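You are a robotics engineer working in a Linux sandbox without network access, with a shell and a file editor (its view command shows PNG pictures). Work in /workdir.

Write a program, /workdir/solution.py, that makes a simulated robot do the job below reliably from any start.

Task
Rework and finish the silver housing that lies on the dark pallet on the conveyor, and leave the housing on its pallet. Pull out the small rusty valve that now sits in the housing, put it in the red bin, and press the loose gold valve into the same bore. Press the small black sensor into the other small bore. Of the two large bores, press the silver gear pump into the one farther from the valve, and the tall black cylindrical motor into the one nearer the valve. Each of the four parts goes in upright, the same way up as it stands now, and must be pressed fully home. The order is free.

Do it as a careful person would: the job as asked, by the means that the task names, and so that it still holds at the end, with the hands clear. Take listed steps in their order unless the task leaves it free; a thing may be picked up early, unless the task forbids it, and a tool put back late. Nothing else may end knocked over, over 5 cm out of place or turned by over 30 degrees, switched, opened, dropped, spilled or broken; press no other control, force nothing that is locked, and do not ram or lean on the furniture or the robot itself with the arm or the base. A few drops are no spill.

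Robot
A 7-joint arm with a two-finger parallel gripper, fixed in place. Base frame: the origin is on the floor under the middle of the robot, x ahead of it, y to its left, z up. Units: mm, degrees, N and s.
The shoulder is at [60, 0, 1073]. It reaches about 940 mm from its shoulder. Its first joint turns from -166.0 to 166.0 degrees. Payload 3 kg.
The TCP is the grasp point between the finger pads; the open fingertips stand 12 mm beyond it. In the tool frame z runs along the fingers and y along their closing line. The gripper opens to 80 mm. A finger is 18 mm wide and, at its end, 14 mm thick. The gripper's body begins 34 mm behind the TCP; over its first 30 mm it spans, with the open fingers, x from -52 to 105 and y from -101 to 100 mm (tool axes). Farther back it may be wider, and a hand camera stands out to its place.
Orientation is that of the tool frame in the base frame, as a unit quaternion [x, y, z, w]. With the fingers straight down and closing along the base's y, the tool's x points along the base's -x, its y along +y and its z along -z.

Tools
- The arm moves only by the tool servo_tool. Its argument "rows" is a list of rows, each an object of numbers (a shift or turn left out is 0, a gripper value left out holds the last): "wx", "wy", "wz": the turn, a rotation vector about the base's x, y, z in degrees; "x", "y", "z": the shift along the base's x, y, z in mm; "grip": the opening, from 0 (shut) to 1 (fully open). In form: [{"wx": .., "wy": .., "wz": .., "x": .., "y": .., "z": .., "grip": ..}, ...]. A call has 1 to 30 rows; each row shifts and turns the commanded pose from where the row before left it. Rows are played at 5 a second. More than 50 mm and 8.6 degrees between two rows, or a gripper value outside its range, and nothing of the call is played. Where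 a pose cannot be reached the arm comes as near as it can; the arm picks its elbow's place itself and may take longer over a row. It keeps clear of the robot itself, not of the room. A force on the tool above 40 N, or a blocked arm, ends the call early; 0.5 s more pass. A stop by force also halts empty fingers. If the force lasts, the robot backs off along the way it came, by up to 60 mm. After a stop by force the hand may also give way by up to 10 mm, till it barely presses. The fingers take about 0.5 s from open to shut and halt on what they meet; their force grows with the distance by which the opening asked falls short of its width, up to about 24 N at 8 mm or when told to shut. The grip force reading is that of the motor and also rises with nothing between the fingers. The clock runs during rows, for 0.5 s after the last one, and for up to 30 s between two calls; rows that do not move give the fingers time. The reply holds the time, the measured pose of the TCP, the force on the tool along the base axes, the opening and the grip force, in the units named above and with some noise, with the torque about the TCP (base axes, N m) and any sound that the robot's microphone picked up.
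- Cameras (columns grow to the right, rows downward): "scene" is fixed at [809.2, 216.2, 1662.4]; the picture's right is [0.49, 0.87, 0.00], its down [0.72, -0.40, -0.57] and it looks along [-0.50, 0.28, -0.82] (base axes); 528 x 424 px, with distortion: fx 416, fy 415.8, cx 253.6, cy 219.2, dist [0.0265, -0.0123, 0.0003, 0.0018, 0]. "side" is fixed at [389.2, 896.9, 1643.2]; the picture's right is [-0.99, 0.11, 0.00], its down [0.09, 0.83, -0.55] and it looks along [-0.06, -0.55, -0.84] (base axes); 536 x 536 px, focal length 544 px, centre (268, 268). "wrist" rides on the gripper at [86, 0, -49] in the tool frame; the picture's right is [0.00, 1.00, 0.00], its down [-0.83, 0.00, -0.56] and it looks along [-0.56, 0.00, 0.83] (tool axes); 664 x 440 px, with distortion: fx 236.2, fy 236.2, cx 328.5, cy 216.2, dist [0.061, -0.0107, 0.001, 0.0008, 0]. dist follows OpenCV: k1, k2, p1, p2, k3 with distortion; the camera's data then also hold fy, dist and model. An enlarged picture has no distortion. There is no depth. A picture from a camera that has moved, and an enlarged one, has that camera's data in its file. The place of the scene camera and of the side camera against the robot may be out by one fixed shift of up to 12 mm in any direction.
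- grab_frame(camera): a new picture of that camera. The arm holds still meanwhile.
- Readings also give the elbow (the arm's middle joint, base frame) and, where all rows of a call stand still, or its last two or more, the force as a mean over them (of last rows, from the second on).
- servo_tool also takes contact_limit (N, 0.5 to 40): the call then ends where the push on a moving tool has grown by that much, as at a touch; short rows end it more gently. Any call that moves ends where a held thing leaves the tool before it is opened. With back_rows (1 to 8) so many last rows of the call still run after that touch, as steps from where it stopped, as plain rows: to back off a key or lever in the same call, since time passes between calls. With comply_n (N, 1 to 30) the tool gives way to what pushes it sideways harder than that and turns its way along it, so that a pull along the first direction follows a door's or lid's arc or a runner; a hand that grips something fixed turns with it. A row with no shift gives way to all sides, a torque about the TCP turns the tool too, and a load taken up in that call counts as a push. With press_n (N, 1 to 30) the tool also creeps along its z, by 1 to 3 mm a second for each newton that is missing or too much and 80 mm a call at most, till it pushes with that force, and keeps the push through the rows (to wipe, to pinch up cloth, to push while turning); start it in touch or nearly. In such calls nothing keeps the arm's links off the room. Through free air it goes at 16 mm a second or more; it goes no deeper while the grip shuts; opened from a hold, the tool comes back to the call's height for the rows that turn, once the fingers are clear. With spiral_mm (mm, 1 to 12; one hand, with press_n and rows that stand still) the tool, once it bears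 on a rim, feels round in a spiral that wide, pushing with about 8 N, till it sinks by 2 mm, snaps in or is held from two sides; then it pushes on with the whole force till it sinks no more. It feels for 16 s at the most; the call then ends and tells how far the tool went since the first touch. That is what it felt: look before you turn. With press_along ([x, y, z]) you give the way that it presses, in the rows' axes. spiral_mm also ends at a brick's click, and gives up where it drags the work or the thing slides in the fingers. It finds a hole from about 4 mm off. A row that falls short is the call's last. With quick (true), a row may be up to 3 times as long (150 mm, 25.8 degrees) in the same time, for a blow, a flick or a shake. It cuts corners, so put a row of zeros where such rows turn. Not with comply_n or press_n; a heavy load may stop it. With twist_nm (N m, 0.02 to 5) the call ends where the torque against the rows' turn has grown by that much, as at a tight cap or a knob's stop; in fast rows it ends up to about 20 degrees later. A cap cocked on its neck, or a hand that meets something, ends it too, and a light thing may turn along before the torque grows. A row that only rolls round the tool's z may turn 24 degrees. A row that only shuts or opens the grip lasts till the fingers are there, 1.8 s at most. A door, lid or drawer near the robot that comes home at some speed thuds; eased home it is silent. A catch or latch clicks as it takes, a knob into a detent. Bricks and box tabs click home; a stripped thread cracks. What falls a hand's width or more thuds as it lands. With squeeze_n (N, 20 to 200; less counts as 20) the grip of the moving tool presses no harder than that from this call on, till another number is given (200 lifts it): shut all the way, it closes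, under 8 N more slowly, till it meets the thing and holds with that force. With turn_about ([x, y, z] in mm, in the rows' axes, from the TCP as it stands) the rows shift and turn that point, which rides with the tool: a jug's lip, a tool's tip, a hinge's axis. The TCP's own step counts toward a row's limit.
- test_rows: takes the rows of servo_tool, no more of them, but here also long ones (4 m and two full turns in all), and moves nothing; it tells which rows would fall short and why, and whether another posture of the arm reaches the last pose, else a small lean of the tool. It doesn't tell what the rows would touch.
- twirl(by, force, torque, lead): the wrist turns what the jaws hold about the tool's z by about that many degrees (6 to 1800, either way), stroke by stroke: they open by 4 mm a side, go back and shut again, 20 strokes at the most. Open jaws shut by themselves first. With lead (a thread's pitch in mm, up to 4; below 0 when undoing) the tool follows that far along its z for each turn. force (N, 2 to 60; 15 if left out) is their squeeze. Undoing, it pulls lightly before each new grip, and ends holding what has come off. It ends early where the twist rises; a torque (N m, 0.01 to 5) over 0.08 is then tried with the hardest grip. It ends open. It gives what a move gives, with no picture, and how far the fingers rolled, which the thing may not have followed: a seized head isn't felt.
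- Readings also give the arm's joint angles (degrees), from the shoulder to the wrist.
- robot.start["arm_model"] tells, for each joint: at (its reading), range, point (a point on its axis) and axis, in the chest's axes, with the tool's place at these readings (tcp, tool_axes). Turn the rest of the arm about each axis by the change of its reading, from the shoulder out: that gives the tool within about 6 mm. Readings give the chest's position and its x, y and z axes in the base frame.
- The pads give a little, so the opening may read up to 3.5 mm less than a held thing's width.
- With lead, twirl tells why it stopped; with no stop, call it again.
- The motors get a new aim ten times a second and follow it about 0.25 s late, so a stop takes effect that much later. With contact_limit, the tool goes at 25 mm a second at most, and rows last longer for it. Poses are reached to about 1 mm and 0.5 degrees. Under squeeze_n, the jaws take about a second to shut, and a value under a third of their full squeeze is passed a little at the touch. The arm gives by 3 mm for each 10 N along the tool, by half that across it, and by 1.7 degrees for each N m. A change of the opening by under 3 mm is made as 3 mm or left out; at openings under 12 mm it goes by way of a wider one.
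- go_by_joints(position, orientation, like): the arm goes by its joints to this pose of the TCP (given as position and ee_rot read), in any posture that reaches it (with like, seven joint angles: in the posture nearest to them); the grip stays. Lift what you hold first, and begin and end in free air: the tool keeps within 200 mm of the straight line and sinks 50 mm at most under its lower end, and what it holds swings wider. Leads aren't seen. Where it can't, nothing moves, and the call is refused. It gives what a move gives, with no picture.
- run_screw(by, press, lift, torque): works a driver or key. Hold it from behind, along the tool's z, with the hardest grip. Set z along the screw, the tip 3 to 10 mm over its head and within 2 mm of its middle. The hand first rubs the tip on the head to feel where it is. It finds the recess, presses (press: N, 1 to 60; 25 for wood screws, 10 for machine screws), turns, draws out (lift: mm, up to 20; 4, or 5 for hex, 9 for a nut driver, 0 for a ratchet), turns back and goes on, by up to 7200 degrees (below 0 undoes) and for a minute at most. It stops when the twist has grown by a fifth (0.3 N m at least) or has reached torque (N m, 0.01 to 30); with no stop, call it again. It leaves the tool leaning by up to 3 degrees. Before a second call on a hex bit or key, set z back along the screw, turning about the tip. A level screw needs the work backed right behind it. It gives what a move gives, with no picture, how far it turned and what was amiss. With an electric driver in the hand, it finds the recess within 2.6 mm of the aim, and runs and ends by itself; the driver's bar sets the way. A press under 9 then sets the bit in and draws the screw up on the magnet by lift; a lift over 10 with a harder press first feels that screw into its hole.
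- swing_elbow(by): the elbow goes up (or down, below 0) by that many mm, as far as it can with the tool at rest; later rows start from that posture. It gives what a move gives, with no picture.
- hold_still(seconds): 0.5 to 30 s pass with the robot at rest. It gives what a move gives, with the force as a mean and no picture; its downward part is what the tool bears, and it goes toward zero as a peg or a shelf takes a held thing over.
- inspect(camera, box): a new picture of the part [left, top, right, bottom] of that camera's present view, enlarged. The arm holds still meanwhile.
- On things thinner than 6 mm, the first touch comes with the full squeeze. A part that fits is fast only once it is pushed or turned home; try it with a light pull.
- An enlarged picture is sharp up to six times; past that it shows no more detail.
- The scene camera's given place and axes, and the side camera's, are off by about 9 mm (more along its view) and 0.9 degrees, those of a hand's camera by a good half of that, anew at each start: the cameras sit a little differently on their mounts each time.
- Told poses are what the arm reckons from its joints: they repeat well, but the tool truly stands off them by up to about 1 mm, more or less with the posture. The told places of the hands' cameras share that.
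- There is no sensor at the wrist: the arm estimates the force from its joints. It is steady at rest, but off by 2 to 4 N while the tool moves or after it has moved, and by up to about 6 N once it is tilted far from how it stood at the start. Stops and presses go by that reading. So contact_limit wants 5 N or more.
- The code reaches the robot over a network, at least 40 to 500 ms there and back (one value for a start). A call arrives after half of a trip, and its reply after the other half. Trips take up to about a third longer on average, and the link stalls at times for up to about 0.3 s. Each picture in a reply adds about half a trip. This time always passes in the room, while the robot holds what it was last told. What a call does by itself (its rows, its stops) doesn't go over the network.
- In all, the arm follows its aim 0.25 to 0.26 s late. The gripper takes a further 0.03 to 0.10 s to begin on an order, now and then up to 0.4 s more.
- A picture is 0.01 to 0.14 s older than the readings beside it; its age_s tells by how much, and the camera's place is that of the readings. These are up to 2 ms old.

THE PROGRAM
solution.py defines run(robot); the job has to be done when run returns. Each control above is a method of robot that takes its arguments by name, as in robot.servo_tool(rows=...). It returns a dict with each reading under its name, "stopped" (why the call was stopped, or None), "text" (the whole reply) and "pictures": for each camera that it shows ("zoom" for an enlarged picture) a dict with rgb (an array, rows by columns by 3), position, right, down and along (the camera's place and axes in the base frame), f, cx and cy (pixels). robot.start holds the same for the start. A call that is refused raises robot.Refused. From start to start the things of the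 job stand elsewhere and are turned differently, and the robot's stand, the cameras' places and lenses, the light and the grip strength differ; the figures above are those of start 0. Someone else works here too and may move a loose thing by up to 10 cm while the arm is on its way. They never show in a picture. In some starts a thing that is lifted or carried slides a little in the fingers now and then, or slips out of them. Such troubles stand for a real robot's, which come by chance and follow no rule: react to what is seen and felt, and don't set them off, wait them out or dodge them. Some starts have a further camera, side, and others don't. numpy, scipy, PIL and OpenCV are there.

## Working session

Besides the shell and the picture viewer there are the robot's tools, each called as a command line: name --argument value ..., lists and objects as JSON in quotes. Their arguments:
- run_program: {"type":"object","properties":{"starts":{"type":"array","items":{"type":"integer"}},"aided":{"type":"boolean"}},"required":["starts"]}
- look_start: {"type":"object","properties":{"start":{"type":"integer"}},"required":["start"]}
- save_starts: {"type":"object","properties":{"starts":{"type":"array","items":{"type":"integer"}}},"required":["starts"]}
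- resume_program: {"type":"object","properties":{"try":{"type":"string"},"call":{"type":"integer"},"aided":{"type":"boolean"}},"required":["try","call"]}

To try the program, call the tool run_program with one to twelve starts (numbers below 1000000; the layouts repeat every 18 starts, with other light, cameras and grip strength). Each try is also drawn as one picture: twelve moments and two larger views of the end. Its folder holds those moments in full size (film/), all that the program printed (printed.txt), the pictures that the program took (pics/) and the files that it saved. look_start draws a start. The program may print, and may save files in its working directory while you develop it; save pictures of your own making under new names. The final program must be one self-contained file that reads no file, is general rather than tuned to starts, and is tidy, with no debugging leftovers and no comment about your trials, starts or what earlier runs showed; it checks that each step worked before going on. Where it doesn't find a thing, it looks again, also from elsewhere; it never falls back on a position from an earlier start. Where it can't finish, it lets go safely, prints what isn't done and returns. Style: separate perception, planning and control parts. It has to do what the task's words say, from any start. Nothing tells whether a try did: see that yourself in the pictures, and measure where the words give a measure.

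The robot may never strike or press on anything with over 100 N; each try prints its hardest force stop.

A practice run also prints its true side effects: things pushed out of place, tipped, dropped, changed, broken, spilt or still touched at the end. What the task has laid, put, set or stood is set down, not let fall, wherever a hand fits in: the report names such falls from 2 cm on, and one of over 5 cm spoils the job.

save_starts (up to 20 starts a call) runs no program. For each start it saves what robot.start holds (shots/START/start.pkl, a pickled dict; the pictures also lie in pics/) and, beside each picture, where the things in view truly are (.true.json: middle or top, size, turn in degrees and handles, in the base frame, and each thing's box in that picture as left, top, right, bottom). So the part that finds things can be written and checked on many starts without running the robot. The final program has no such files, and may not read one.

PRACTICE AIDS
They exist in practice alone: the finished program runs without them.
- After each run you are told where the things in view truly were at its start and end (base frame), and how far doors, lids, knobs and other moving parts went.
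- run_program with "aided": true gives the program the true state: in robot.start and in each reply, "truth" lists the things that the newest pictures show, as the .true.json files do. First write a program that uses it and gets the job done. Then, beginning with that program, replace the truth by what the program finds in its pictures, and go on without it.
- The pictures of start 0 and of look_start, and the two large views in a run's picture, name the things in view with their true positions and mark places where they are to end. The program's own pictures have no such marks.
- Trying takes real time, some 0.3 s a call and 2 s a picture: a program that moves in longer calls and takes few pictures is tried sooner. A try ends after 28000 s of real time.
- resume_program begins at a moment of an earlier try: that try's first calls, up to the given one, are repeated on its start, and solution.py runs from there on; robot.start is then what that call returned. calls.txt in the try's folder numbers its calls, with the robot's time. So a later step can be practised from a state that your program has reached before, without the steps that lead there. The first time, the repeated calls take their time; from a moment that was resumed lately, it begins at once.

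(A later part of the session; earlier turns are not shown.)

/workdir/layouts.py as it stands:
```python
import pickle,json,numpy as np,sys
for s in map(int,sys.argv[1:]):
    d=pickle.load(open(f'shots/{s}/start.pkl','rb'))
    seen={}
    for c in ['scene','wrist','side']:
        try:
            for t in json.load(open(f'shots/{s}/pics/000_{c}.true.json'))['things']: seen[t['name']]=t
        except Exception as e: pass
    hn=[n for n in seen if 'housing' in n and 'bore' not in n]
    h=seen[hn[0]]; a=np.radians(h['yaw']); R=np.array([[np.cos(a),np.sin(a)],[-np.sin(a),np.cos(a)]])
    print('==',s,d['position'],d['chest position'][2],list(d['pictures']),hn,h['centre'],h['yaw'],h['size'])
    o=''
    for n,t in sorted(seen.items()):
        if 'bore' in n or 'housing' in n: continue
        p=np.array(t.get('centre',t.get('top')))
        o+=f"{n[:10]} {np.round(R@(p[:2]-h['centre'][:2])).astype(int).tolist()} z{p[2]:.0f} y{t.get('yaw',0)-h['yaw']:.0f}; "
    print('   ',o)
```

View /workdir/view/wrist0.png

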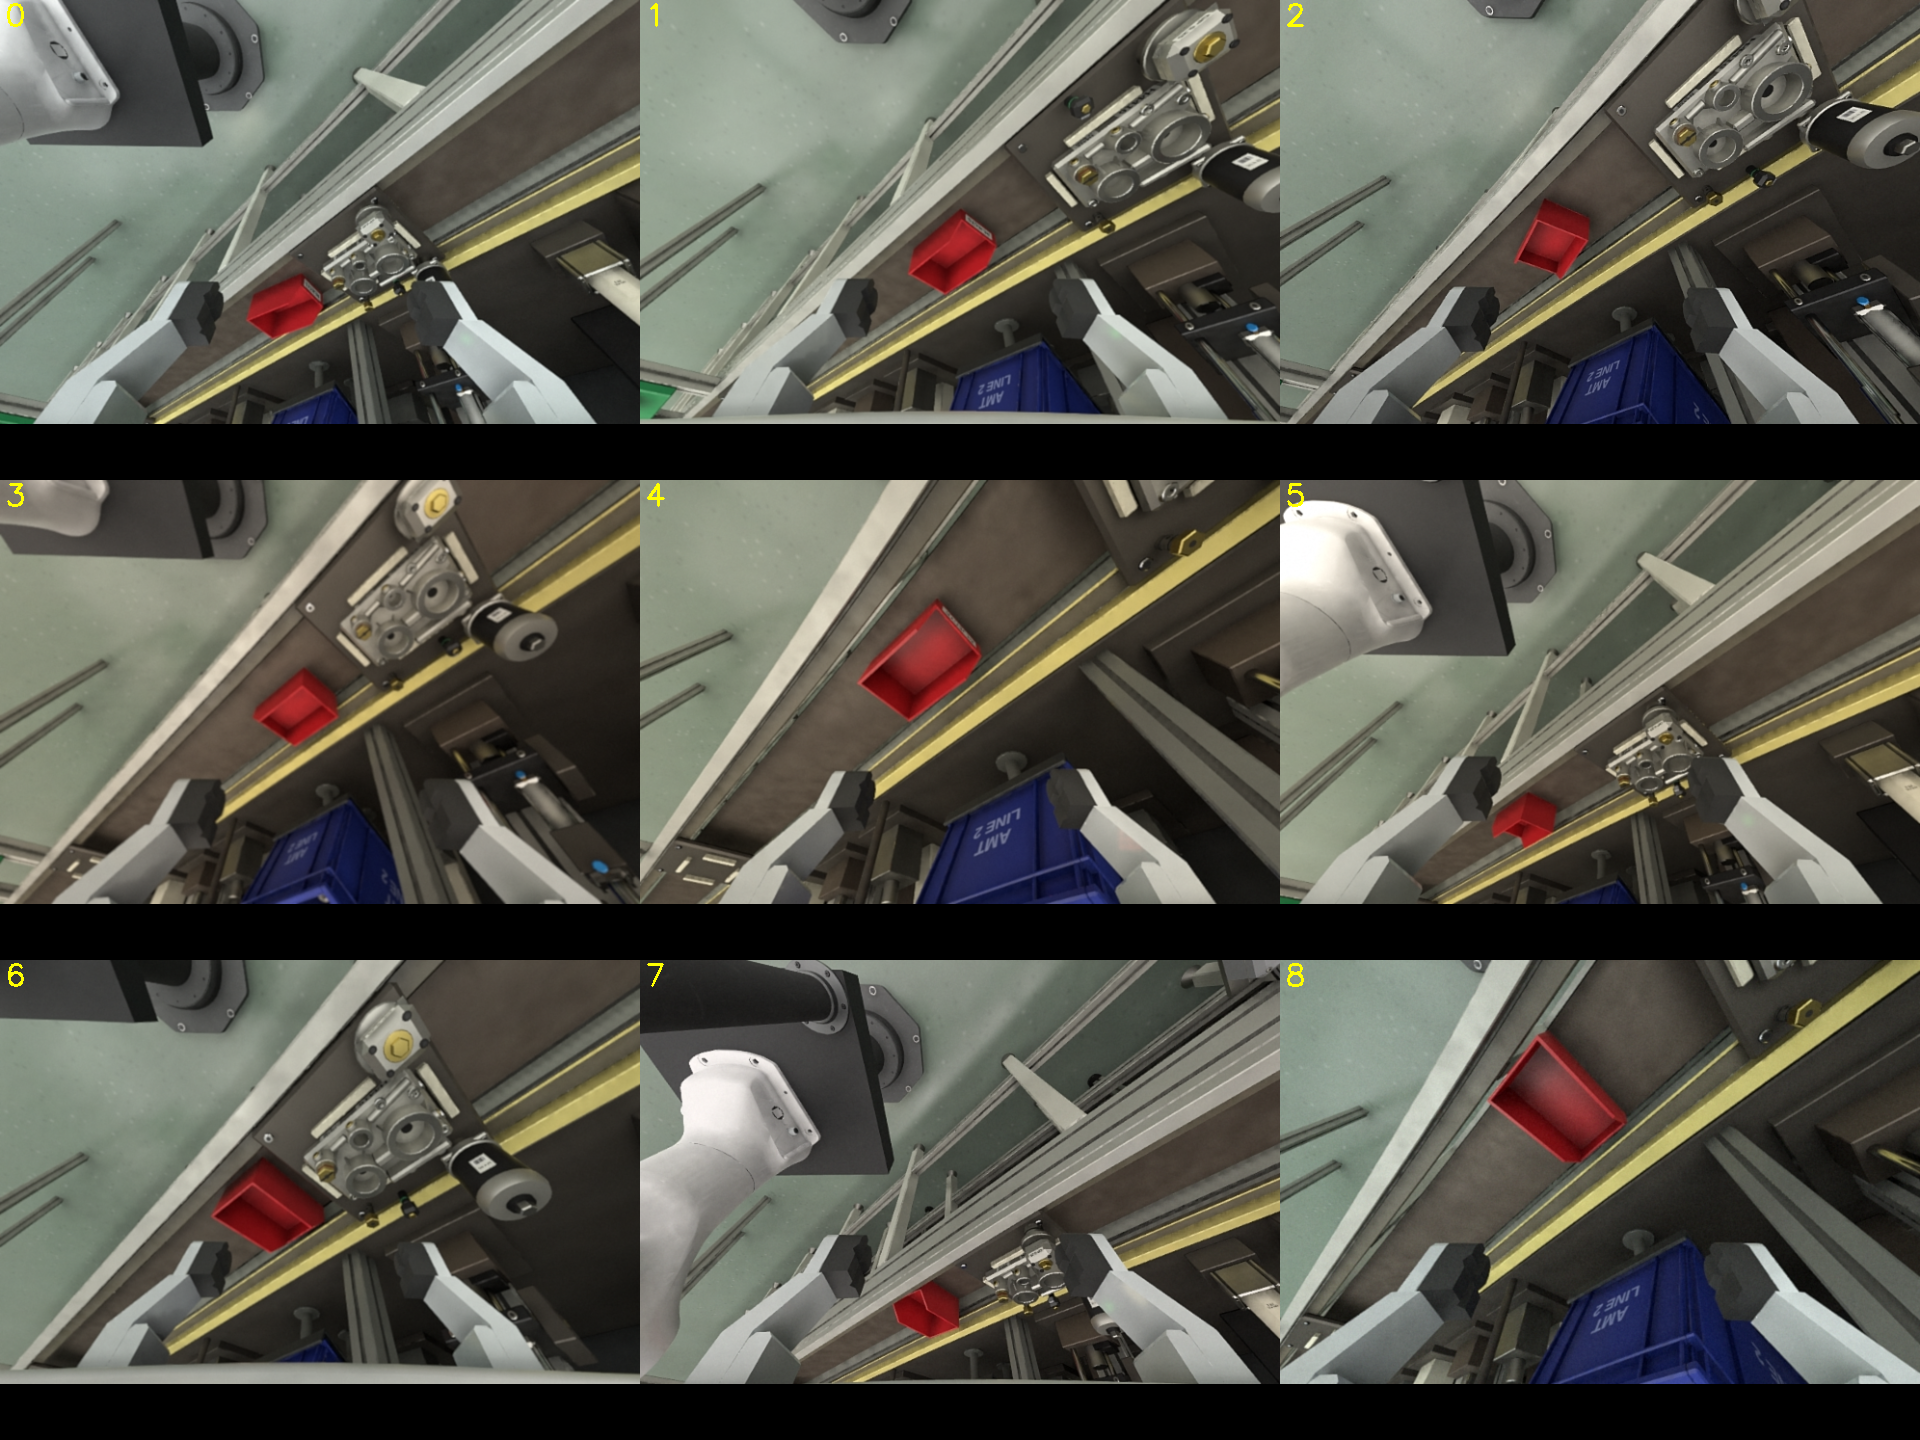

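```bash
cd /workdir; cat shots/7/pics/000_scene.true.json; echo; sed -i "s/hn=\[n for n in seen if 'housing' in n and 'bore' not in n\]/hn=[n for n in seen if 'housing' in n and 'bore' not in n] or [n for n in seen if 'workpiece pallet' in n]/" layouts.py; python3 layouts.py $(seq 7 17)
```

```text
{"time_s": 0.0, "things": [{"name": "rusty valve with a torn seal", "centre": [342.0, 472.0, 919.0], "size": [23.0, 20.0, 43.0], "yaw": -45.0, "tilt": 0, "foot_top_z": [898.0, 941.0], "box": [203, 233, 218, 250]}, {"name": "red reject bin", "centre": [567.0, 287.0, 849.0], "size": [110.0, 170.0, 78.0], "yaw": -53.0, "tilt": 0, "foot_top_z": [810.0, 888.0], "box": [168, 98, 271, 181]}, {"name": "non-return valve", "centre": [449.0, 548.0, 897.0], "size": [23.0, 20.0, 43.0], "yaw": -45.0, "tilt": 0, "foot_top_z": [876.0, 919.0], "box": [124, 223, 140, 246]}, {"name": "valve bore of housing four four one six", "top": [342.0, 472.0, 898.0], "size": [18.0, 18.0], "yaw": -45.0}, {"name": "clutch sensor", "centre": [400.0, 598.0, 902.0], "size": [22.0, 20.0, 53.0], "yaw": -45.0, "tilt": 0, "foot_top_z": [876.0, 929.0], "box": [113, 259, 131, 284]}, {"name": "sensor bore of housing four four one six", "top": [300.0, 512.0, 898.0], "size": [18.0, 18.0], "yaw": -45.0}, {"name": "gear pump", "centre": [202.0, 527.0, 917.0], "size": [60.0, 57.0, 82.0], "yaw": -45.0, "tilt": 0, "foot_top_z": [876.0, 958.0], "box": [218, 310, 262, 359]}, {"name": "pump bore of housing four four one six", "top": [297.0, 573.0, 898.0], "size": [42.0, 42.0], "yaw": -45.0}, {"name": "pump motor", "centre": [337.0, 663.0, 939.0], "size": [60.0, 64.0, 127.0], "yaw": -45.0, "tilt": 0, "foot_top_z": [876.0, 1003.0], "box": [71, 279, 130, 346]}, {"name": "motor bore of housing four four one six", "top": [363.0, 525.0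, 898.0], "size": [36.0, 36.0], "yaw": -45.0}]}Traceback (most recent call last):
  File "/workdir/layouts.py", line 10, in <module>
    h=seen[hn[0]]; a=np.radians(h['yaw']); R=np.array([[np.cos(a),np.sin(a)],[-np.sin(a),np.cos(a)]])
           ~~^^^
IndexError: list index out of range
```

```bash
cd /workdir; cat > layouts.py <<'E'
import pickle,json,numpy as np,sys
for s in map(int,sys.argv[1:]):
    d=pickle.load(open(f'shots/{s}/start.pkl','rb'))
    seen={}
    for c in ['scene','wrist','side']:
        try:
            for t in json.load(open(f'shots/{s}/pics/000_{c}.true.json'))['things']: seen[t['name']]=t
        except Exception as e: pass
    h=seen['motor bore of housing four four one six']; a=np.radians(h['yaw']); R=np.array([[np.cos(a),np.sin(a)],[-np.sin(a),np.cos(a)]])
    c=np.array(h['top'][:2])-R.T@[35,18]
    print('==',s,d['position'],d['chest position'][2],list(d['pictures']),c.round(),h['yaw'])
    o=''
    for n,t in sorted(seen.items()):
        if 'bore' in n : continue
        p=np.array(t.get('centre',t.get('top')))
        o+=f"{n[:10]} {np.round(R@(p[:2]-c)).astype(int).tolist()} z{p[2]:.0f} y{t.get('yaw',0)-h['yaw']:.0f}; "
    print('   ',o)
E
python3 layouts.py $(seq 7 17)
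```

```text
== 7 [-73.1, 379.2, 1130.3] 1073.0 ['scene', 'wrist', 'side'] [326. 537.] -45.0
    clutch sen [10, 96] z902 y0; gear pump [-80, -94] z917 y0; non-return [80, 95] z897 y0; pump motor [-81, 97] z939 y0; red reject [348, -6] z849 y-8; rusty valv [58, -34] z919 y0; 
== 8 [408.9, 379.3, 1155.0] 1073.1 ['scene', 'wrist', 'side'] [220. 573.] -45.0
    clutch sen [-18, 108] z902 y205; gear pump [-80, -96] z917 y0; non-return [80, 94] z897 y0; parts crat [449, 342] z1127 y0; pump motor [-80, 96] z939 y0; red reject [340, -3] z849 y179; rusty valv [58, -34] z919 y0; valve-fitt [0, 0] z901 y0; workpiece  [0, 0] z874 y0; 
== 9 [58.5, 531.7, 1132.4] 1072.8 ['scene', 'wrist', 'side'] [290. 502.] -45.0
    clutch sen [34, -97] z902 y-89; gear pump [-80, -95] z917 y0; non-return [80, 96] z897 y0; pump motor [-80, 97] z939 y0; red reject [337, 27] z849 y-100; rusty valv [58, -34] z919 y0; valve-fitt [0, 0] z901 y0; workpiece  [0, 0] z874 y0; 
== 10 [475.6, 254.5, 1171.3] 1073.1 ['scene', 'wrist', 'side'] [290. 573.] -45.0
    clutch sen [77, -109] z902 y160; gear pump [-80, -95] z917 y0; hanging ai [314, 130] z1352 y45; non-return [81, 95] z897 y0; pump motor [-80, 97] z939 y0; raw castin [451, 284] z1018 y0; red reject [249, -9] z849 y109; rusty valv [58, -34] z919 y0; 
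== 11 [326.3, 322.5, 1186.4] 1073.0 ['scene', 'wrist', 'side'] [432. 573.] -45.0
    clutch sen [28, -97] z902 y-116; gear pump [-80, -96] z917 y0; non-return [80, 95] z897 y0; pump motor [-80, 96] z939 y0; red reject [280, 0] z849 y0; rusty valv [58, -34] z919 y0; valve-fitt [0, 0] z901 y0; workpiece  [0, 0] z874 y0; 
== 12 [385.0, 98.0, 1200.6] 1073.1 ['scene', 'wrist', 'side'] [361. 573.] -45.0
    clutch sen [4, 96] z902 y210; gear pump [-80, -95] z917 y0; non-return [80, 94] z897 y0; pump motor [-80, 97] z939 y0; red reject [349, -6] z849 y8; rusty valv [58, -34] z919 y0; 
== 13 [385.4, 140.7, 1128.8] 1072.8 ['scene', 'wrist', 'side'] [361. 643.] -45.0
    clutch sen [-2, 111] z902 y-2; gear pump [-80, -94] z917 y0; non-return [80, 95] z897 y0; pump motor [-80, 98] z939 y0; red reject [325, 0] z849 y61; rusty valv [58, -34] z919 y0; 
== 14 [427.3, 221.8, 1208.8] 1073.0 ['scene', 'wrist', 'side'] [326. 608.] -45.0
    clutch sen [38, 93] z902 y14; gear pump [-80, -94] z917 y0; hanging ai [314, 130] z1352 y45; non-return [80, 95] z897 y0; pump motor [-80, 96] z939 y0; red reject [391, -24] z849 y-84; rusty valv [58, -34] z919 y0; 
== 15 [494.0, 163.2, 1164.0] 1072.8 ['scene', 'wrist', 'side'] [361. 643.] -45.0
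    clutch sen [70, -116] z902 y173; gear pump [-80, -94] z917 y0; hanging ai [314, 130] z1352 y45; non-return [80, 95] z897 y0; pump motor [-80, 98] z939 y0; red reject [234, -1] z849 y-113; rusty valv [58, -34] z919 y0; 
== 16 [35.1, 419.1, 1146.5] 1072.9 ['scene', 'wrist', 'side'] [326. 467.] -45.0
    clutch sen [2, 106] z902 y210; gear pump [-80, -96] z917 y0; non-return [80, 94] z897 y0; pump motor [-80, 96] z939 y0; red reject [437, 22] z849 y-98; rusty valv [58, -34] z919 y0; valve-fitt [0, 0] z901 y0; workpiece  [0, 0] z874 y0; 
== 17 [518.0, 69.1, 1123.2] 1072.9 ['scene', 'wrist', 'side'] [432. 573.] -45.0
    clutch sen [-14, 94] z902 y-14; gear pump [-80, -95] z917 y0; non-return [80, 94] z897 y0; pump motor [-80, 96] z939 y0; red reject [259, 10] z849 y-74; rusty valv [58, -34] z919 y0; 
```

```bash
cd /workdir; cat > devlib.py <<'E'
import numpy as np, pickle
from scipy.spatial.transform import Rotation as Rot
def down(yaw, tilt=0):
    """tool x points along azimuth yaw; tilt about tool y"""
    a=np.radians(yaw); x=np.array([np.cos(a),np.sin(a),0]); z=np.array([0,0,-1.]); y=np.cross(z,x)
    return np.column_stack([x,y,z])@Rot.from_euler('y',tilt,degrees=True).as_matrix()
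class Arm:
    def __init__(s,robot):
        s.r=robot; s.last=robot.start; s.shots=[]
    @property
    def p(s): return np.array(s.last['position'],float)
    @property
    def R(s): return Rot.from_quat(s.last['ee_rot']).as_matrix()
    def servo(s,rows,**k):
        s.last=s.r.servo_tool(rows=rows,**k); return s.last
    def go(s,p,R=None,grip=None,step=40,**k):
        d=np.array(p,float)-s.p
        w=np.zeros(3) if R is None else Rot.from_matrix(R@s.R.T).as_rotvec(degrees=True)
        n=int(max(1,np.ceil(np.linalg.norm(d)/step),np.ceil(np.linalg.norm(w)/8)))
        row=dict(zip(['x','y','z','wx','wy','wz'],map(float,np.r_[d,w]/n)))
        if grip is not None: row['grip']=grip
        while n>0:
            s.servo([row]*min(n,30),**k); n-=30
            if s.last['stopped']: break
        return s.last
    def shot(s,cam='wrist',box=None,tag=''):
        r=s.r.grab_frame(camera=cam) if box is None else s.r.inspect(camera=cam,box=[int(b) for b in box])
        pic=r['pictures']['zoom' if box is not None else cam]
        s.shots.append(dict(pic=pic,cam=cam,tag=tag,p=s.p,R=s.R,truth=r.get('truth'),keys=list(r)))
        return pic
    def save(s,name='shots.pkl'): pickle.dump(s.shots,open(name,'wb'))
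def proj(pic,P):
    d=np.atleast_2d(P)-pic['position']; z=d@pic['along']; x=d@pic['right']/z; y=d@pic['down']/z
    if pic.get('dist') is not None:
        k1,k2,p1,p2,k3=pic['dist']; r2=x*x+y*y; k=1+k1*r2+k2*r2*r2
        x,y=x*k+2*p1*x*y+p2*(r2+2*x*x), y*k+p1*(r2+2*y*y)+2*p2*x*y
    return np.c_[pic['cx']+pic['f']*x,pic['cy']+pic.get('fy',pic['f'])*y]
def truth(r):
    t=r['truth']
    if isinstance(t,dict): t=t.get('things',t)
    return {x['name']:x for x in t}
E
cat > exp1.py <<'E'
def run(robot):
    a=Arm(robot)
    print(type(robot.start['truth']))
    T=truth(robot.start)
    H=np.array(T['valve-fitted housing']['centre'])
    r=a.go([H[0]-40,H[1]-40,1100],down(225))
    print(r['text'],list(r),list(r['pictures']))
    pic=a.shot()
    for n,s in [('valve-fitted housing',130),('gear pump',70),('pump motor',90),('clutch sensor',35),('non-return valve',35),('rusty valve with a torn seal',35)]:
        u=proj(pic,T[n]['centre'])[0]
        z=a.shot(box=[max(0,u[0]-s),max(0,u[1]-s),u[0]+s,u[1]+s],tag=n)
        print(n,{k:(v if k!='rgb' else v.shape) for k,v in z.items()})
    print(a.shots[-1]['keys'])
    for cam in ['scene','side']:
      p2=a.shot(cam)
      for n,s in [('gear pump',40),('pump motor',45),('clutch sensor',30),('non-return valve',30),('rusty valve with a torn seal',30)]:
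        u=proj(p2,T[n]['centre'])[0]
        z=a.shot(cam,box=[max(0,u[0]-s),max(0,u[1]-s),u[0]+s,u[1]+s],tag=n)
    a.save()
E
cat devlib.py exp1.py > solution.py
```

```text
(no output)
```

run_program --starts '[0]' --aided true

```text
start 0: the program ran to its end; ended at 6 s after 20 calls; force stops 0; side effects: none; picture: runs/002_start0/film.png
truly, at the start (base frame, mm): rusty valve with a torn seal middle [378.0, 508.0, 919.0], turned -45.0 degrees; red reject bin middle [580.0, 379.0, 849.0], turned -148.0 degrees; non-return valve middle [484.0, 583.0, 897.0], turned -45.0 degrees; valve bore of housing four four one six top [378.0, 508.0, 898.0], turned -45.0 degrees; clutch sensor middle [418.0, 641.0, 902.0], turned 67.0 degrees; sensor bore of housing four four one six top [335.0, 547.0, 898.0], turned -45.0 degrees; gear pump middle [237.0, 562.0, 917.0], turned -45.0 degrees; pump bore of housing four four one six top [332.0, 608.0, 898.0], turned -45.0 degrees; pump motor middle [373.0, 698.0, 939.0], turned -45.0 degrees; motor bore of housing four four one six top [398.0, 561.0, 898.0], turned -45.0 degrees; valve-fitted housing middle [361.0, 573.0, 901.0], turned -45.0 degrees; workpiece pallet middle [361.0, 573.0, 874.0], turned -45.0 degrees
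truly, at the end (base frame, mm): rusty valve with a torn seal middle [378.0, 508.0, 919.0], turned -45.0 degrees; red reject bin middle [580.0, 379.0, 849.0], turned -148.0 degrees; non-return valve middle [484.0, 583.0, 897.0], turned -45.0 degrees; valve bore of housing four four one six top [378.0, 508.0, 898.0], turned -45.0 degrees; clutch sensor middle [418.0, 641.0, 902.0], turned 67.0 degrees; sensor bore of housing four four one six top [335.0, 547.0, 898.0], turned -45.0 degrees; gear pump middle [237.0, 562.0, 917.0], turned -45.0 degrees; pump bore of housing four four one six top [332.0, 608.0, 898.0], turned -45.0 degrees; pump motor middle [373.0, 698.0, 939.0], turned -45.0 degrees; motor bore of housing four four one six top [398.0, 561.0, 898.0], turned -45.0 degrees; valve-fitted housing middle [361.0, 573.0, 901.0], turned -45.0 degrees; workpiece pallet middle [361.0, 573.0, 874.0], turned -45.0 degrees; hanging air screwdriver four middle [675.0, 443.0, 1352.0], slid to -0.0 (shut 0.0, open 200.0)
truly, parts that move: hanging air screwdriver four slides from 0 (shut) to 200 (open) mm: -0 at the start, -0 to -0 on the way, -0 at the end
<class 'list'>
time_s: 2.1
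position: [321.7, 533.4, 1099.9]
ee_rot: [-0.382, 0.924, -0.002, -0.001]
wrist_force: [-1.4, 0.3, 2.9]
ft_torque: [0.08, 0.04, 0.03]
width: 80.0
grasp_force: 0.0
joint angles: [54.9, 7.1, 9.5, 105.3, -1.3, 67.9, 19.9]
elbow: [118.1, 106.0, 1377.0]
joints allow a turn about the tool's z of: [100.0, -230.0]
chest position: [0.2, -0.0, 1073.0]
chest axes: [[1.0, -0.0001, 0.0], [0.0001, 1.0, 0.0], [0.0, 0.0, 1.0]] ['stopped', 'text', 'time_s', 'position', 'ee_rot', 'wrist_force', 'ft_torque', 'width', 'grasp_force', 'joint angles', 'elbow', "joints allow a turn about the tool's z of", 'chest position', 'chest axes', 'truth', 'pictures'] []
valve-fitted housing {'position': array([ 261.5,  472.7, 1149. ]), 'right': array([-0.7052,  0.7091, -0.0036]), 'down': array([0.5855, 0.5851, 0.5611]), 'along': array([ 0.4   ,  0.3936, -0.8277]), 'f': 407.2, 'cx': 331.3, 'cy': 250.4, 'age_s': 0.114, 'rgb': (441, 664, 3)}
gear pump {'position': array([ 261.6,  472.7, 1149.5]), 'right': array([-0.705 ,  0.7092, -0.0035]), 'down': array([0.5856, 0.5848, 0.5614]), 'along': array([ 0.4003,  0.3937, -0.8275]), 'f': 763.3, 'cx': 50.3, 'cy': 542.2, 'age_s': 0.114, 'rgb': (441, 664, 3)}
pump motor {'position': array([ 261.5,  472.7, 1149.6]), 'right': array([-0.7048,  0.7094, -0.0034]), 'down': array([0.5857, 0.5846, 0.5614]), 'along': array([ 0.4003,  0.3937, -0.8275]), 'f': 590.0, 'cx': 177.9, 'cy': 70.4, 'age_s': 0.113, 'rgb': (441, 664, 3)}
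clutch sensor {'position': array([ 261.5,  472.7, 1149.6]), 'right': array([-0.7048,  0.7094, -0.0034]), 'down': array([0.5857, 0.5845, 0.5614]), 'along': array([ 0.4003,  0.3937, -0.8275]), 'f': 1495.6, 'cx': 291.0, 'cy': -11.5, 'age_s': 0.113, 'rgb': (441, 664, 3)}
non-return valve {'position': array([ 261.5,  472.7, 1149.6]), 'right': array([-0.7048,  0.7094, -0.0034]), 'down': array([0.5857, 0.5846, 0.5614]), 'along': array([ 0.4003,  0.3937, -0.8275]), 'f': 1495.6, 'cx': 674.7, 'cy': -11.0, 'age_s': 0.112, 'rgb': (441, 664, 3)}
rusty valve with a torn seal {'position': array([ 261.5,  472.7, 1149.6]), 'right': array([-0.7048,  0.7094, -0.0034]), 'down': array([0.5857, 0.5846, 0.5614]), 'along': array([ 0.4003,  0.3937, -0.8275]), 'f': 1493.9, 'cx': 667.9, 'cy': 460.8, 'age_s': 0.098, 'rgb': (441, 664, 3)}
['stopped', 'text', '6.32 times; it has an f, cx and cy of its own', 'truth', 'pictures']
```

```bash
cd /workdir; ls runs/002_start0 runs/002_start0/pics | head -70 | tr '\n' ' '; cat > mont.py <<'E'
import cv2,numpy as np
def mont(ims,cols,name,w=None):
    w=w or max(i.shape[1] for i in ims)
    ims=[cv2.resize(i,(w,int(i.shape[0]*w/i.shape[1])),interpolation=cv2.INTER_AREA) for i in ims]
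    h=max(i.shape[0] for i in ims)
    ims=[np.pad(i,((0,h-i.shape[0]),(0,0),(0,0))) for i in ims]
    while len(ims)%cols: ims.append(np.zeros_like(ims[0]))
    cv2.imwrite(name,np.vstack([np.hstack(ims[i:i+cols]) for i in range(0,len(ims),cols)])[:,:,::-1])
E
python3 -c "
import pickle;from mont import *
S=pickle.load(open('runs/002_start0/shots.pkl','rb'))
mont([s['pic']['rgb'] for s in S[1:7]],3,'view/a.png')
mont([s['pic']['rgb'] for s in S[8:13]+S[14:19]],5,'view/b.png',380)
"
```

```text
runs/002_start0: calls.txt film film.png pics printed.txt shots.pkl solution.py  runs/002_start0/pics: 000_scene.json 000_scene.png 000_side.json 000_side.png 000_wrist.json 000_wrist.png 002_wrist.json 002_wrist.png 003_zoom.json 003_zoom.png 004_zoom.json 004_zoom.png 005_zoom.json 005_zoom.png 006_zoom.json 006_zoom.png 007_zoom.json 007_zoom.png 008_zoom.json 008_zoom.png 009_scene.json 009_scene.png 010_zoom.json 010_zoom.png 011_zoom.json 011_zoom.png 012_zoom.json 012_zoom.png 013_zoom.json 013_zoom.png 014_zoom.json 014_zoom.png 015_side.json 015_side.png 016_zoom.json 016_zoom.png 017_zoom.json 017_zoom.png 018_zoom.json 018_zoom.png 019_zoom.json 019_zoom.png 020_zoom.json 020_zoom.png 
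```

View /workdir/view/a.png

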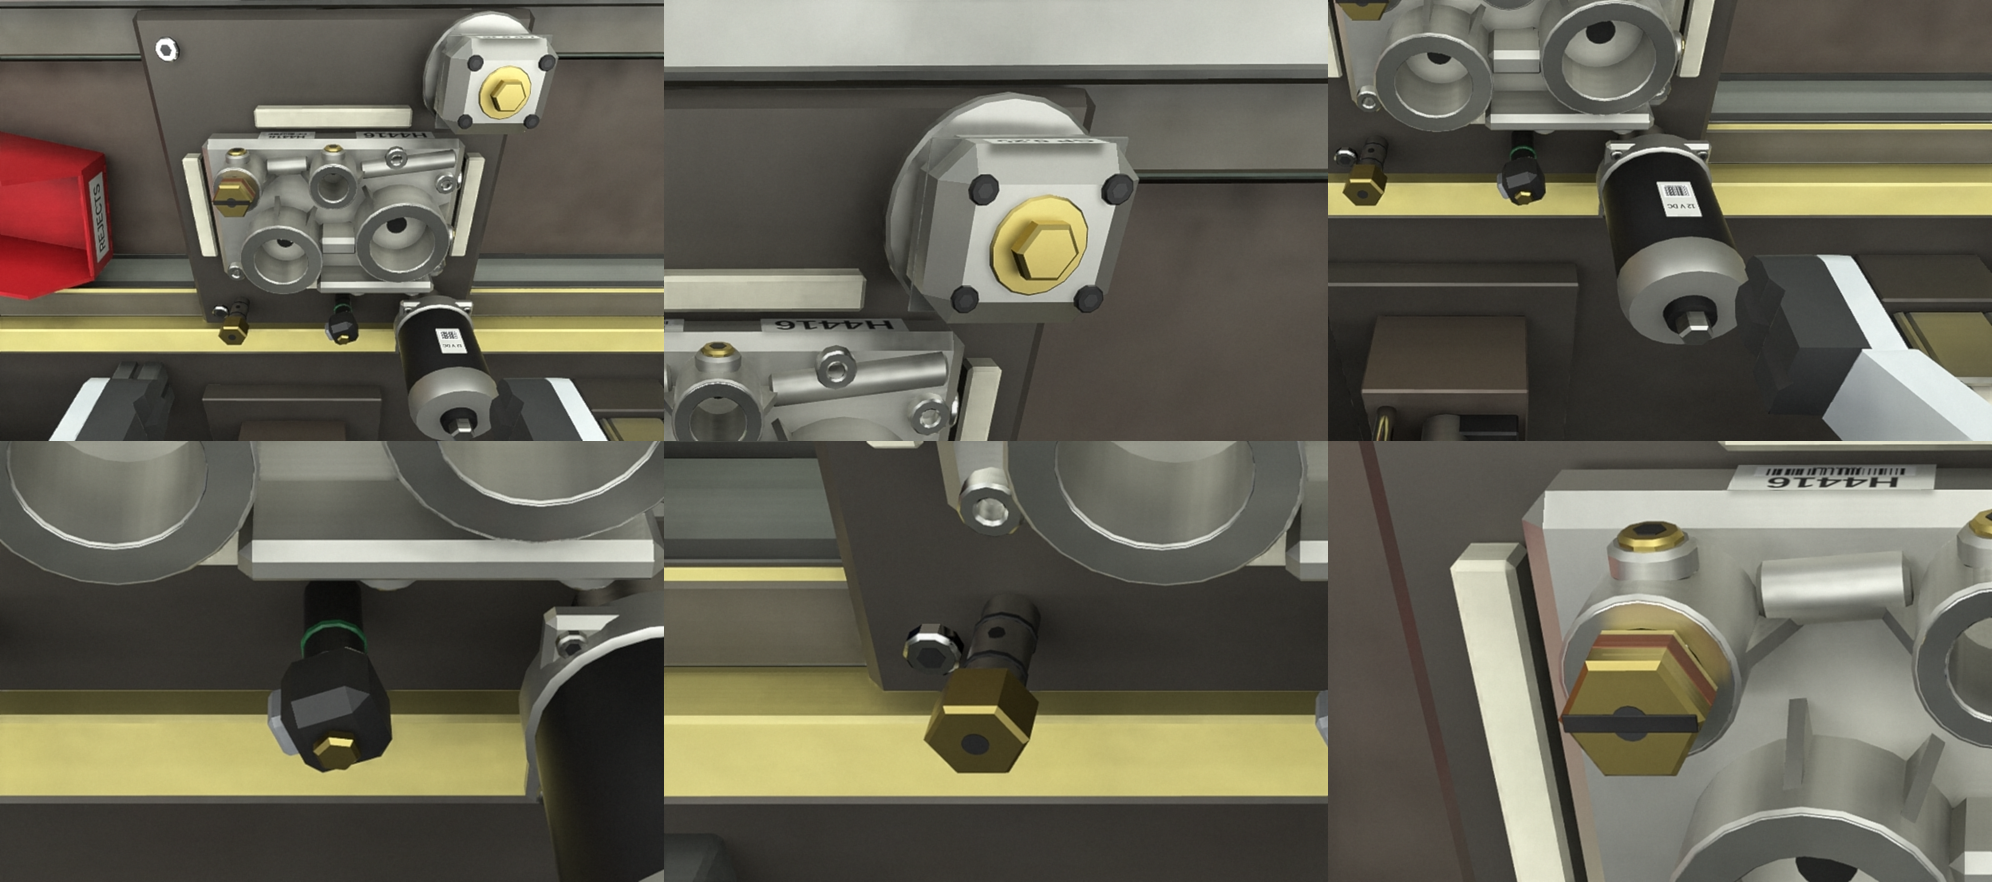

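View /workdir/view/b.png

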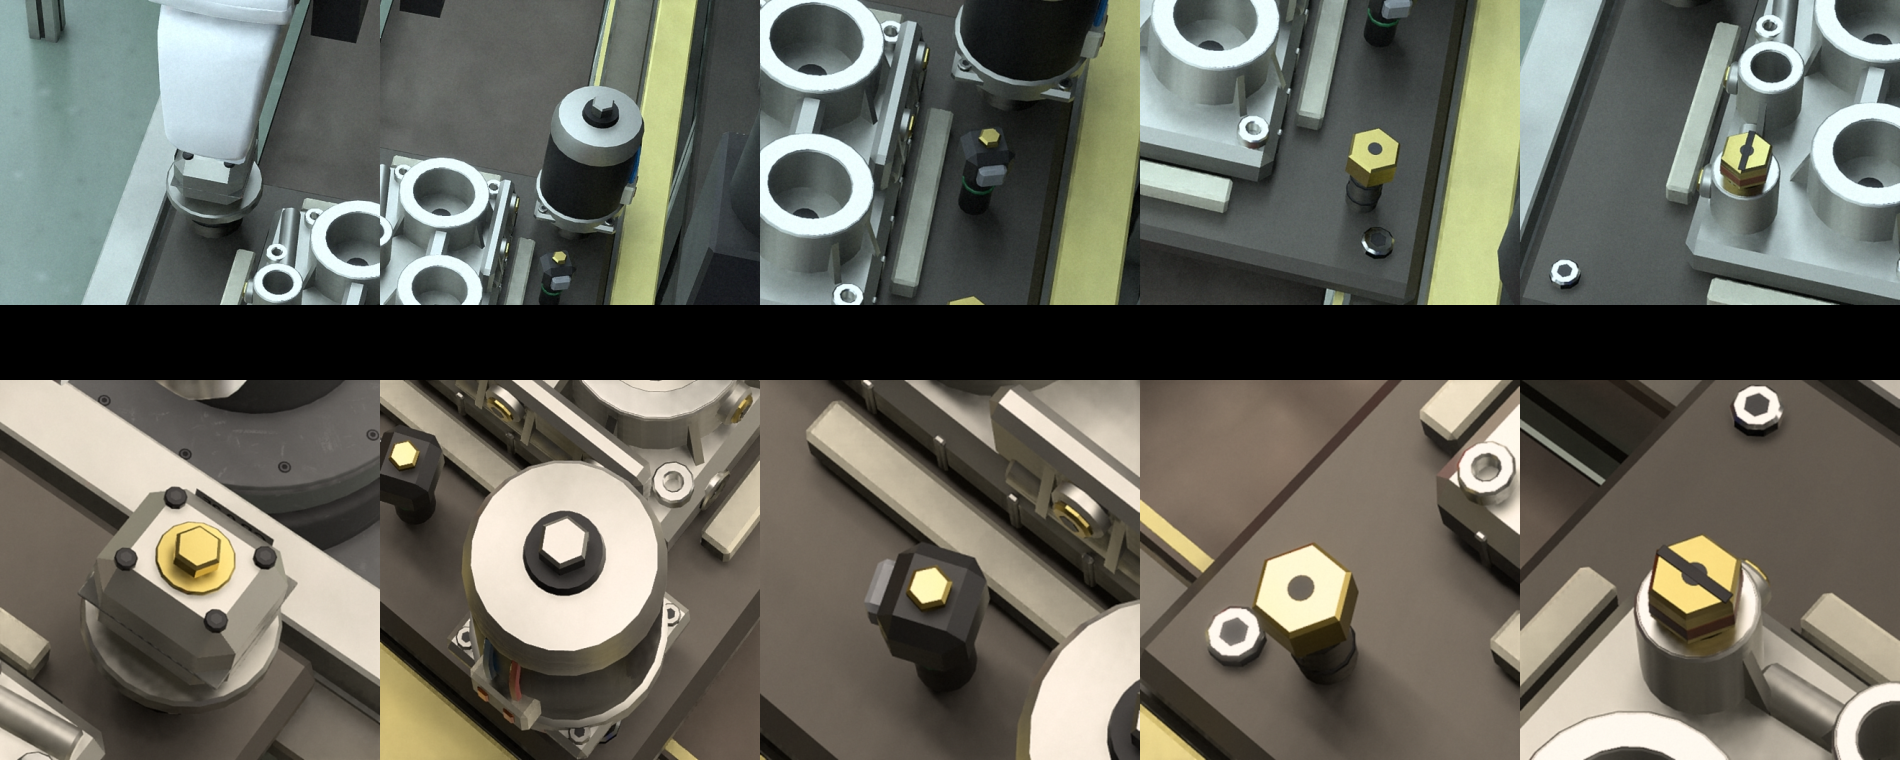

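```bash
cd /workdir; cat > exp2.py <<'E'
def run(robot):
    a=Arm(robot)
    T=truth(robot.start)
    H=np.array(T['valve-fitted housing']['centre']); H[2]=0
    ex=np.array([1,-1,0])/2**.5; ey=np.array([1,1,0])/2**.5
    W=lambda x,y,z: H+x*ex+y*ey+[0,0,z]
    def view(cam,az,tilt,names):
        R=down(az,-tilt); p=cam-R@[86,0,-49]
        a.go(p,R); a.go(p,R); robot.hold_still(seconds=.5)
        print(np.round(a.p-p,1),a.last['stopped'],a.last['joint angles'])
        pic=a.shot(tag='full')
        for n,s in names:
            c=np.array(T[n]['centre']); u=proj(pic,c)[0]; s=236*s/((c-pic['position'])@pic['along'])
            a.shot(box=[max(0,u[0]-s),max(0,u[1]-s),u[0]+s,u[1]+s],tag=n)
    Hs=('valve-fitted housing',70); P=('gear pump',55); M=('pump motor',75); S=('clutch sensor',35); V=('non-return valve',30); O=('rusty valve with a torn seal',30)
    a.go(W(0,-50,1120),down(225))
    for az,tilt in [(225,0),(135,0),(225,-25),(315,0),(405,0),(315,-25),(270,-15)]:
        d=np.array([np.cos(np.radians(az)),np.sin(np.radians(az)),0])
        view(W(0,0,1130)+d*(90 if tilt==0 else 30),az,tilt,[Hs,P,M,S,V,O])
    a.go(W(0,-50,1120),down(225))
    view(W(-30,-250,1080),225,20,[])
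    view(W(-30,-250,935),225,45,[P,S,O,Hs])
    view(W(-30,-250,1080),225,20,[])
    view(W(250,0,1080),300,20,[])
    view(W(260,20,930),300,40,[V,M,O,S,P])
    a.save()
E
cat devlib.py exp2.py > solution.py
```

```text
(no output)
```

run_program --starts '[1]' --aided true

```text
start 1: the program ran to its end; ended at 65 s after 101 calls; force stops 0; side effects: none; picture: runs/003_start1/film.png
truly, at the start (base frame, mm): rusty valve with a torn seal middle [377.0, 579.0, 919.0], turned -45.0 degrees; red reject bin middle [615.0, 388.0, 849.0], turned -133.0 degrees; non-return valve middle [484.0, 654.0, 897.0], turned -45.0 degrees; valve bore of housing four four one six top [377.0, 579.0, 898.0], turned -45.0 degrees; clutch sensor middle [292.0, 551.0, 902.0], turned 119.0 degrees; sensor bore of housing four four one six top [335.0, 618.0, 898.0], turned -45.0 degrees; gear pump middle [237.0, 633.0, 917.0], turned -45.0 degrees; pump bore of housing four four one six top [332.0, 679.0, 898.0], turned -45.0 degrees; pump motor middle [372.0, 769.0, 939.0], turned -45.0 degrees; motor bore of housing four four one six top [398.0, 632.0, 898.0], turned -45.0 degrees; valve-fitted housing middle [360.0, 644.0, 901.0], turned -45.0 degrees; workpiece pallet middle [360.0, 644.0, 874.0], turned -45.0 degrees; hanging air screwdriver four middle [674.0, 514.0, 1352.0], slid to -0.0 (shut 0.0, open 200.0)
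truly, at the end (base frame, mm): rusty valve with a torn seal middle [377.0, 579.0, 919.0], turned -45.0 degrees; red reject bin middle [615.0, 388.0, 849.0], turned -133.0 degrees; non-return valve middle [484.0, 654.0, 897.0], turned -45.0 degrees; valve bore of housing four four one six top [377.0, 579.0, 898.0], turned -45.0 degrees; clutch sensor middle [292.0, 551.0, 902.0], turned 119.0 degrees; sensor bore of housing four four one six top [335.0, 618.0, 898.0], turned -45.0 degrees; gear pump middle [237.0, 633.0, 917.0], turned -45.0 degrees; pump bore of housing four four one six top [332.0, 679.0, 898.0], turned -45.0 degrees; pump motor middle [372.0, 769.0, 939.0], turned -45.0 degrees; motor bore of housing four four one six top [398.0, 632.0, 898.0], turned -45.0 degrees; valve-fitted housing middle [360.0, 644.0, 901.0], turned -45.0 degrees; workpiece pallet middle [360.0, 644.0, 874.0], turned -45.0 degrees; raw casting middle [879.0, 526.0, 1018.0], turned -45.0 degrees; hanging air screwdriver four middle [674.0, 514.0, 1352.0], slid to -0.0 (shut 0.0, open 200.0); parts crate middle [921.0, 568.0, 1127.0], turned -45.0 degrees
truly, parts that move: hanging air screwdriver four slides from 0 (shut) to 200 (open) mm: -0 at the start, -0 to -0 on the way, -0 at the end
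[-0.1  0.6  0.1] None [59.6, 29.5, 7.5, 75.8, -3.8, 74.8, 22.2]
[ 0.2 -0.3  1. ] None [70.2, 30.4, -6.7, 74.2, 3.3, 75.3, 108.2]
[-8.7 -7.8 11.2] None [60.3, 59.3, 4.8, 25.7, 5.7, 108.8, 53.1]
[0.3 0.5 0.3] None [46.5, 32.1, 25.3, 74.5, -13.4, 76.3, -63.3]
[ 0.2 -0.3  0. ] None [38.1, 36.5, 39.1, 72.4, -22.5, 78.6, -148.9]
[ 0.3  0.8 -0.3] None [63.8, 45.6, 17.6, 55.1, -33.8, 95.1, -56.2]
[-10.4 -14.6  -6.9] None [71.4, 57.2, -0.4, 31.3, -14.9, 105.4, -45.2]
[-0.7  0.3 -0.3] None [80.8, -0.9, -6.2, 126.3, -16.0, 38.0, 40.6]
[-0.2  0.6 -0.1] None [80.8, 8.4, -9.9, 131.5, -94.2, 16.9, 114.6]
[ 0.5 -0.4 -0.1] None [78.0, -0.9, -3.5, 126.3, -16.3, 38.2, 40.9]
[0.4 0.5 0. ] None [55.1, 24.1, -8.9, 89.0, 25.7, 63.4, -83.8]
[-0.8 -0.1 -0.1] None [45.2, 34.2, -1.5, 92.6, 50.9, 54.8, -107.3]
```

```bash
cd /workdir; python3 -c "
import pickle;from mont import *
S=pickle.load(open('runs/003_start1/shots.pkl','rb'))
print(len(S),[s['tag'][:6] for s in S[49:]])
mont([s['pic']['rgb'] for s in S[49:] if s['tag']!='full'],3,'view/a.png')
"
```

```text
63 ['full', 'full', 'gear p', 'clutch', 'rusty ', 'valve-', 'full', 'full', 'full', 'non-re', 'pump m', 'rusty ', 'clutch', 'gear p']
```

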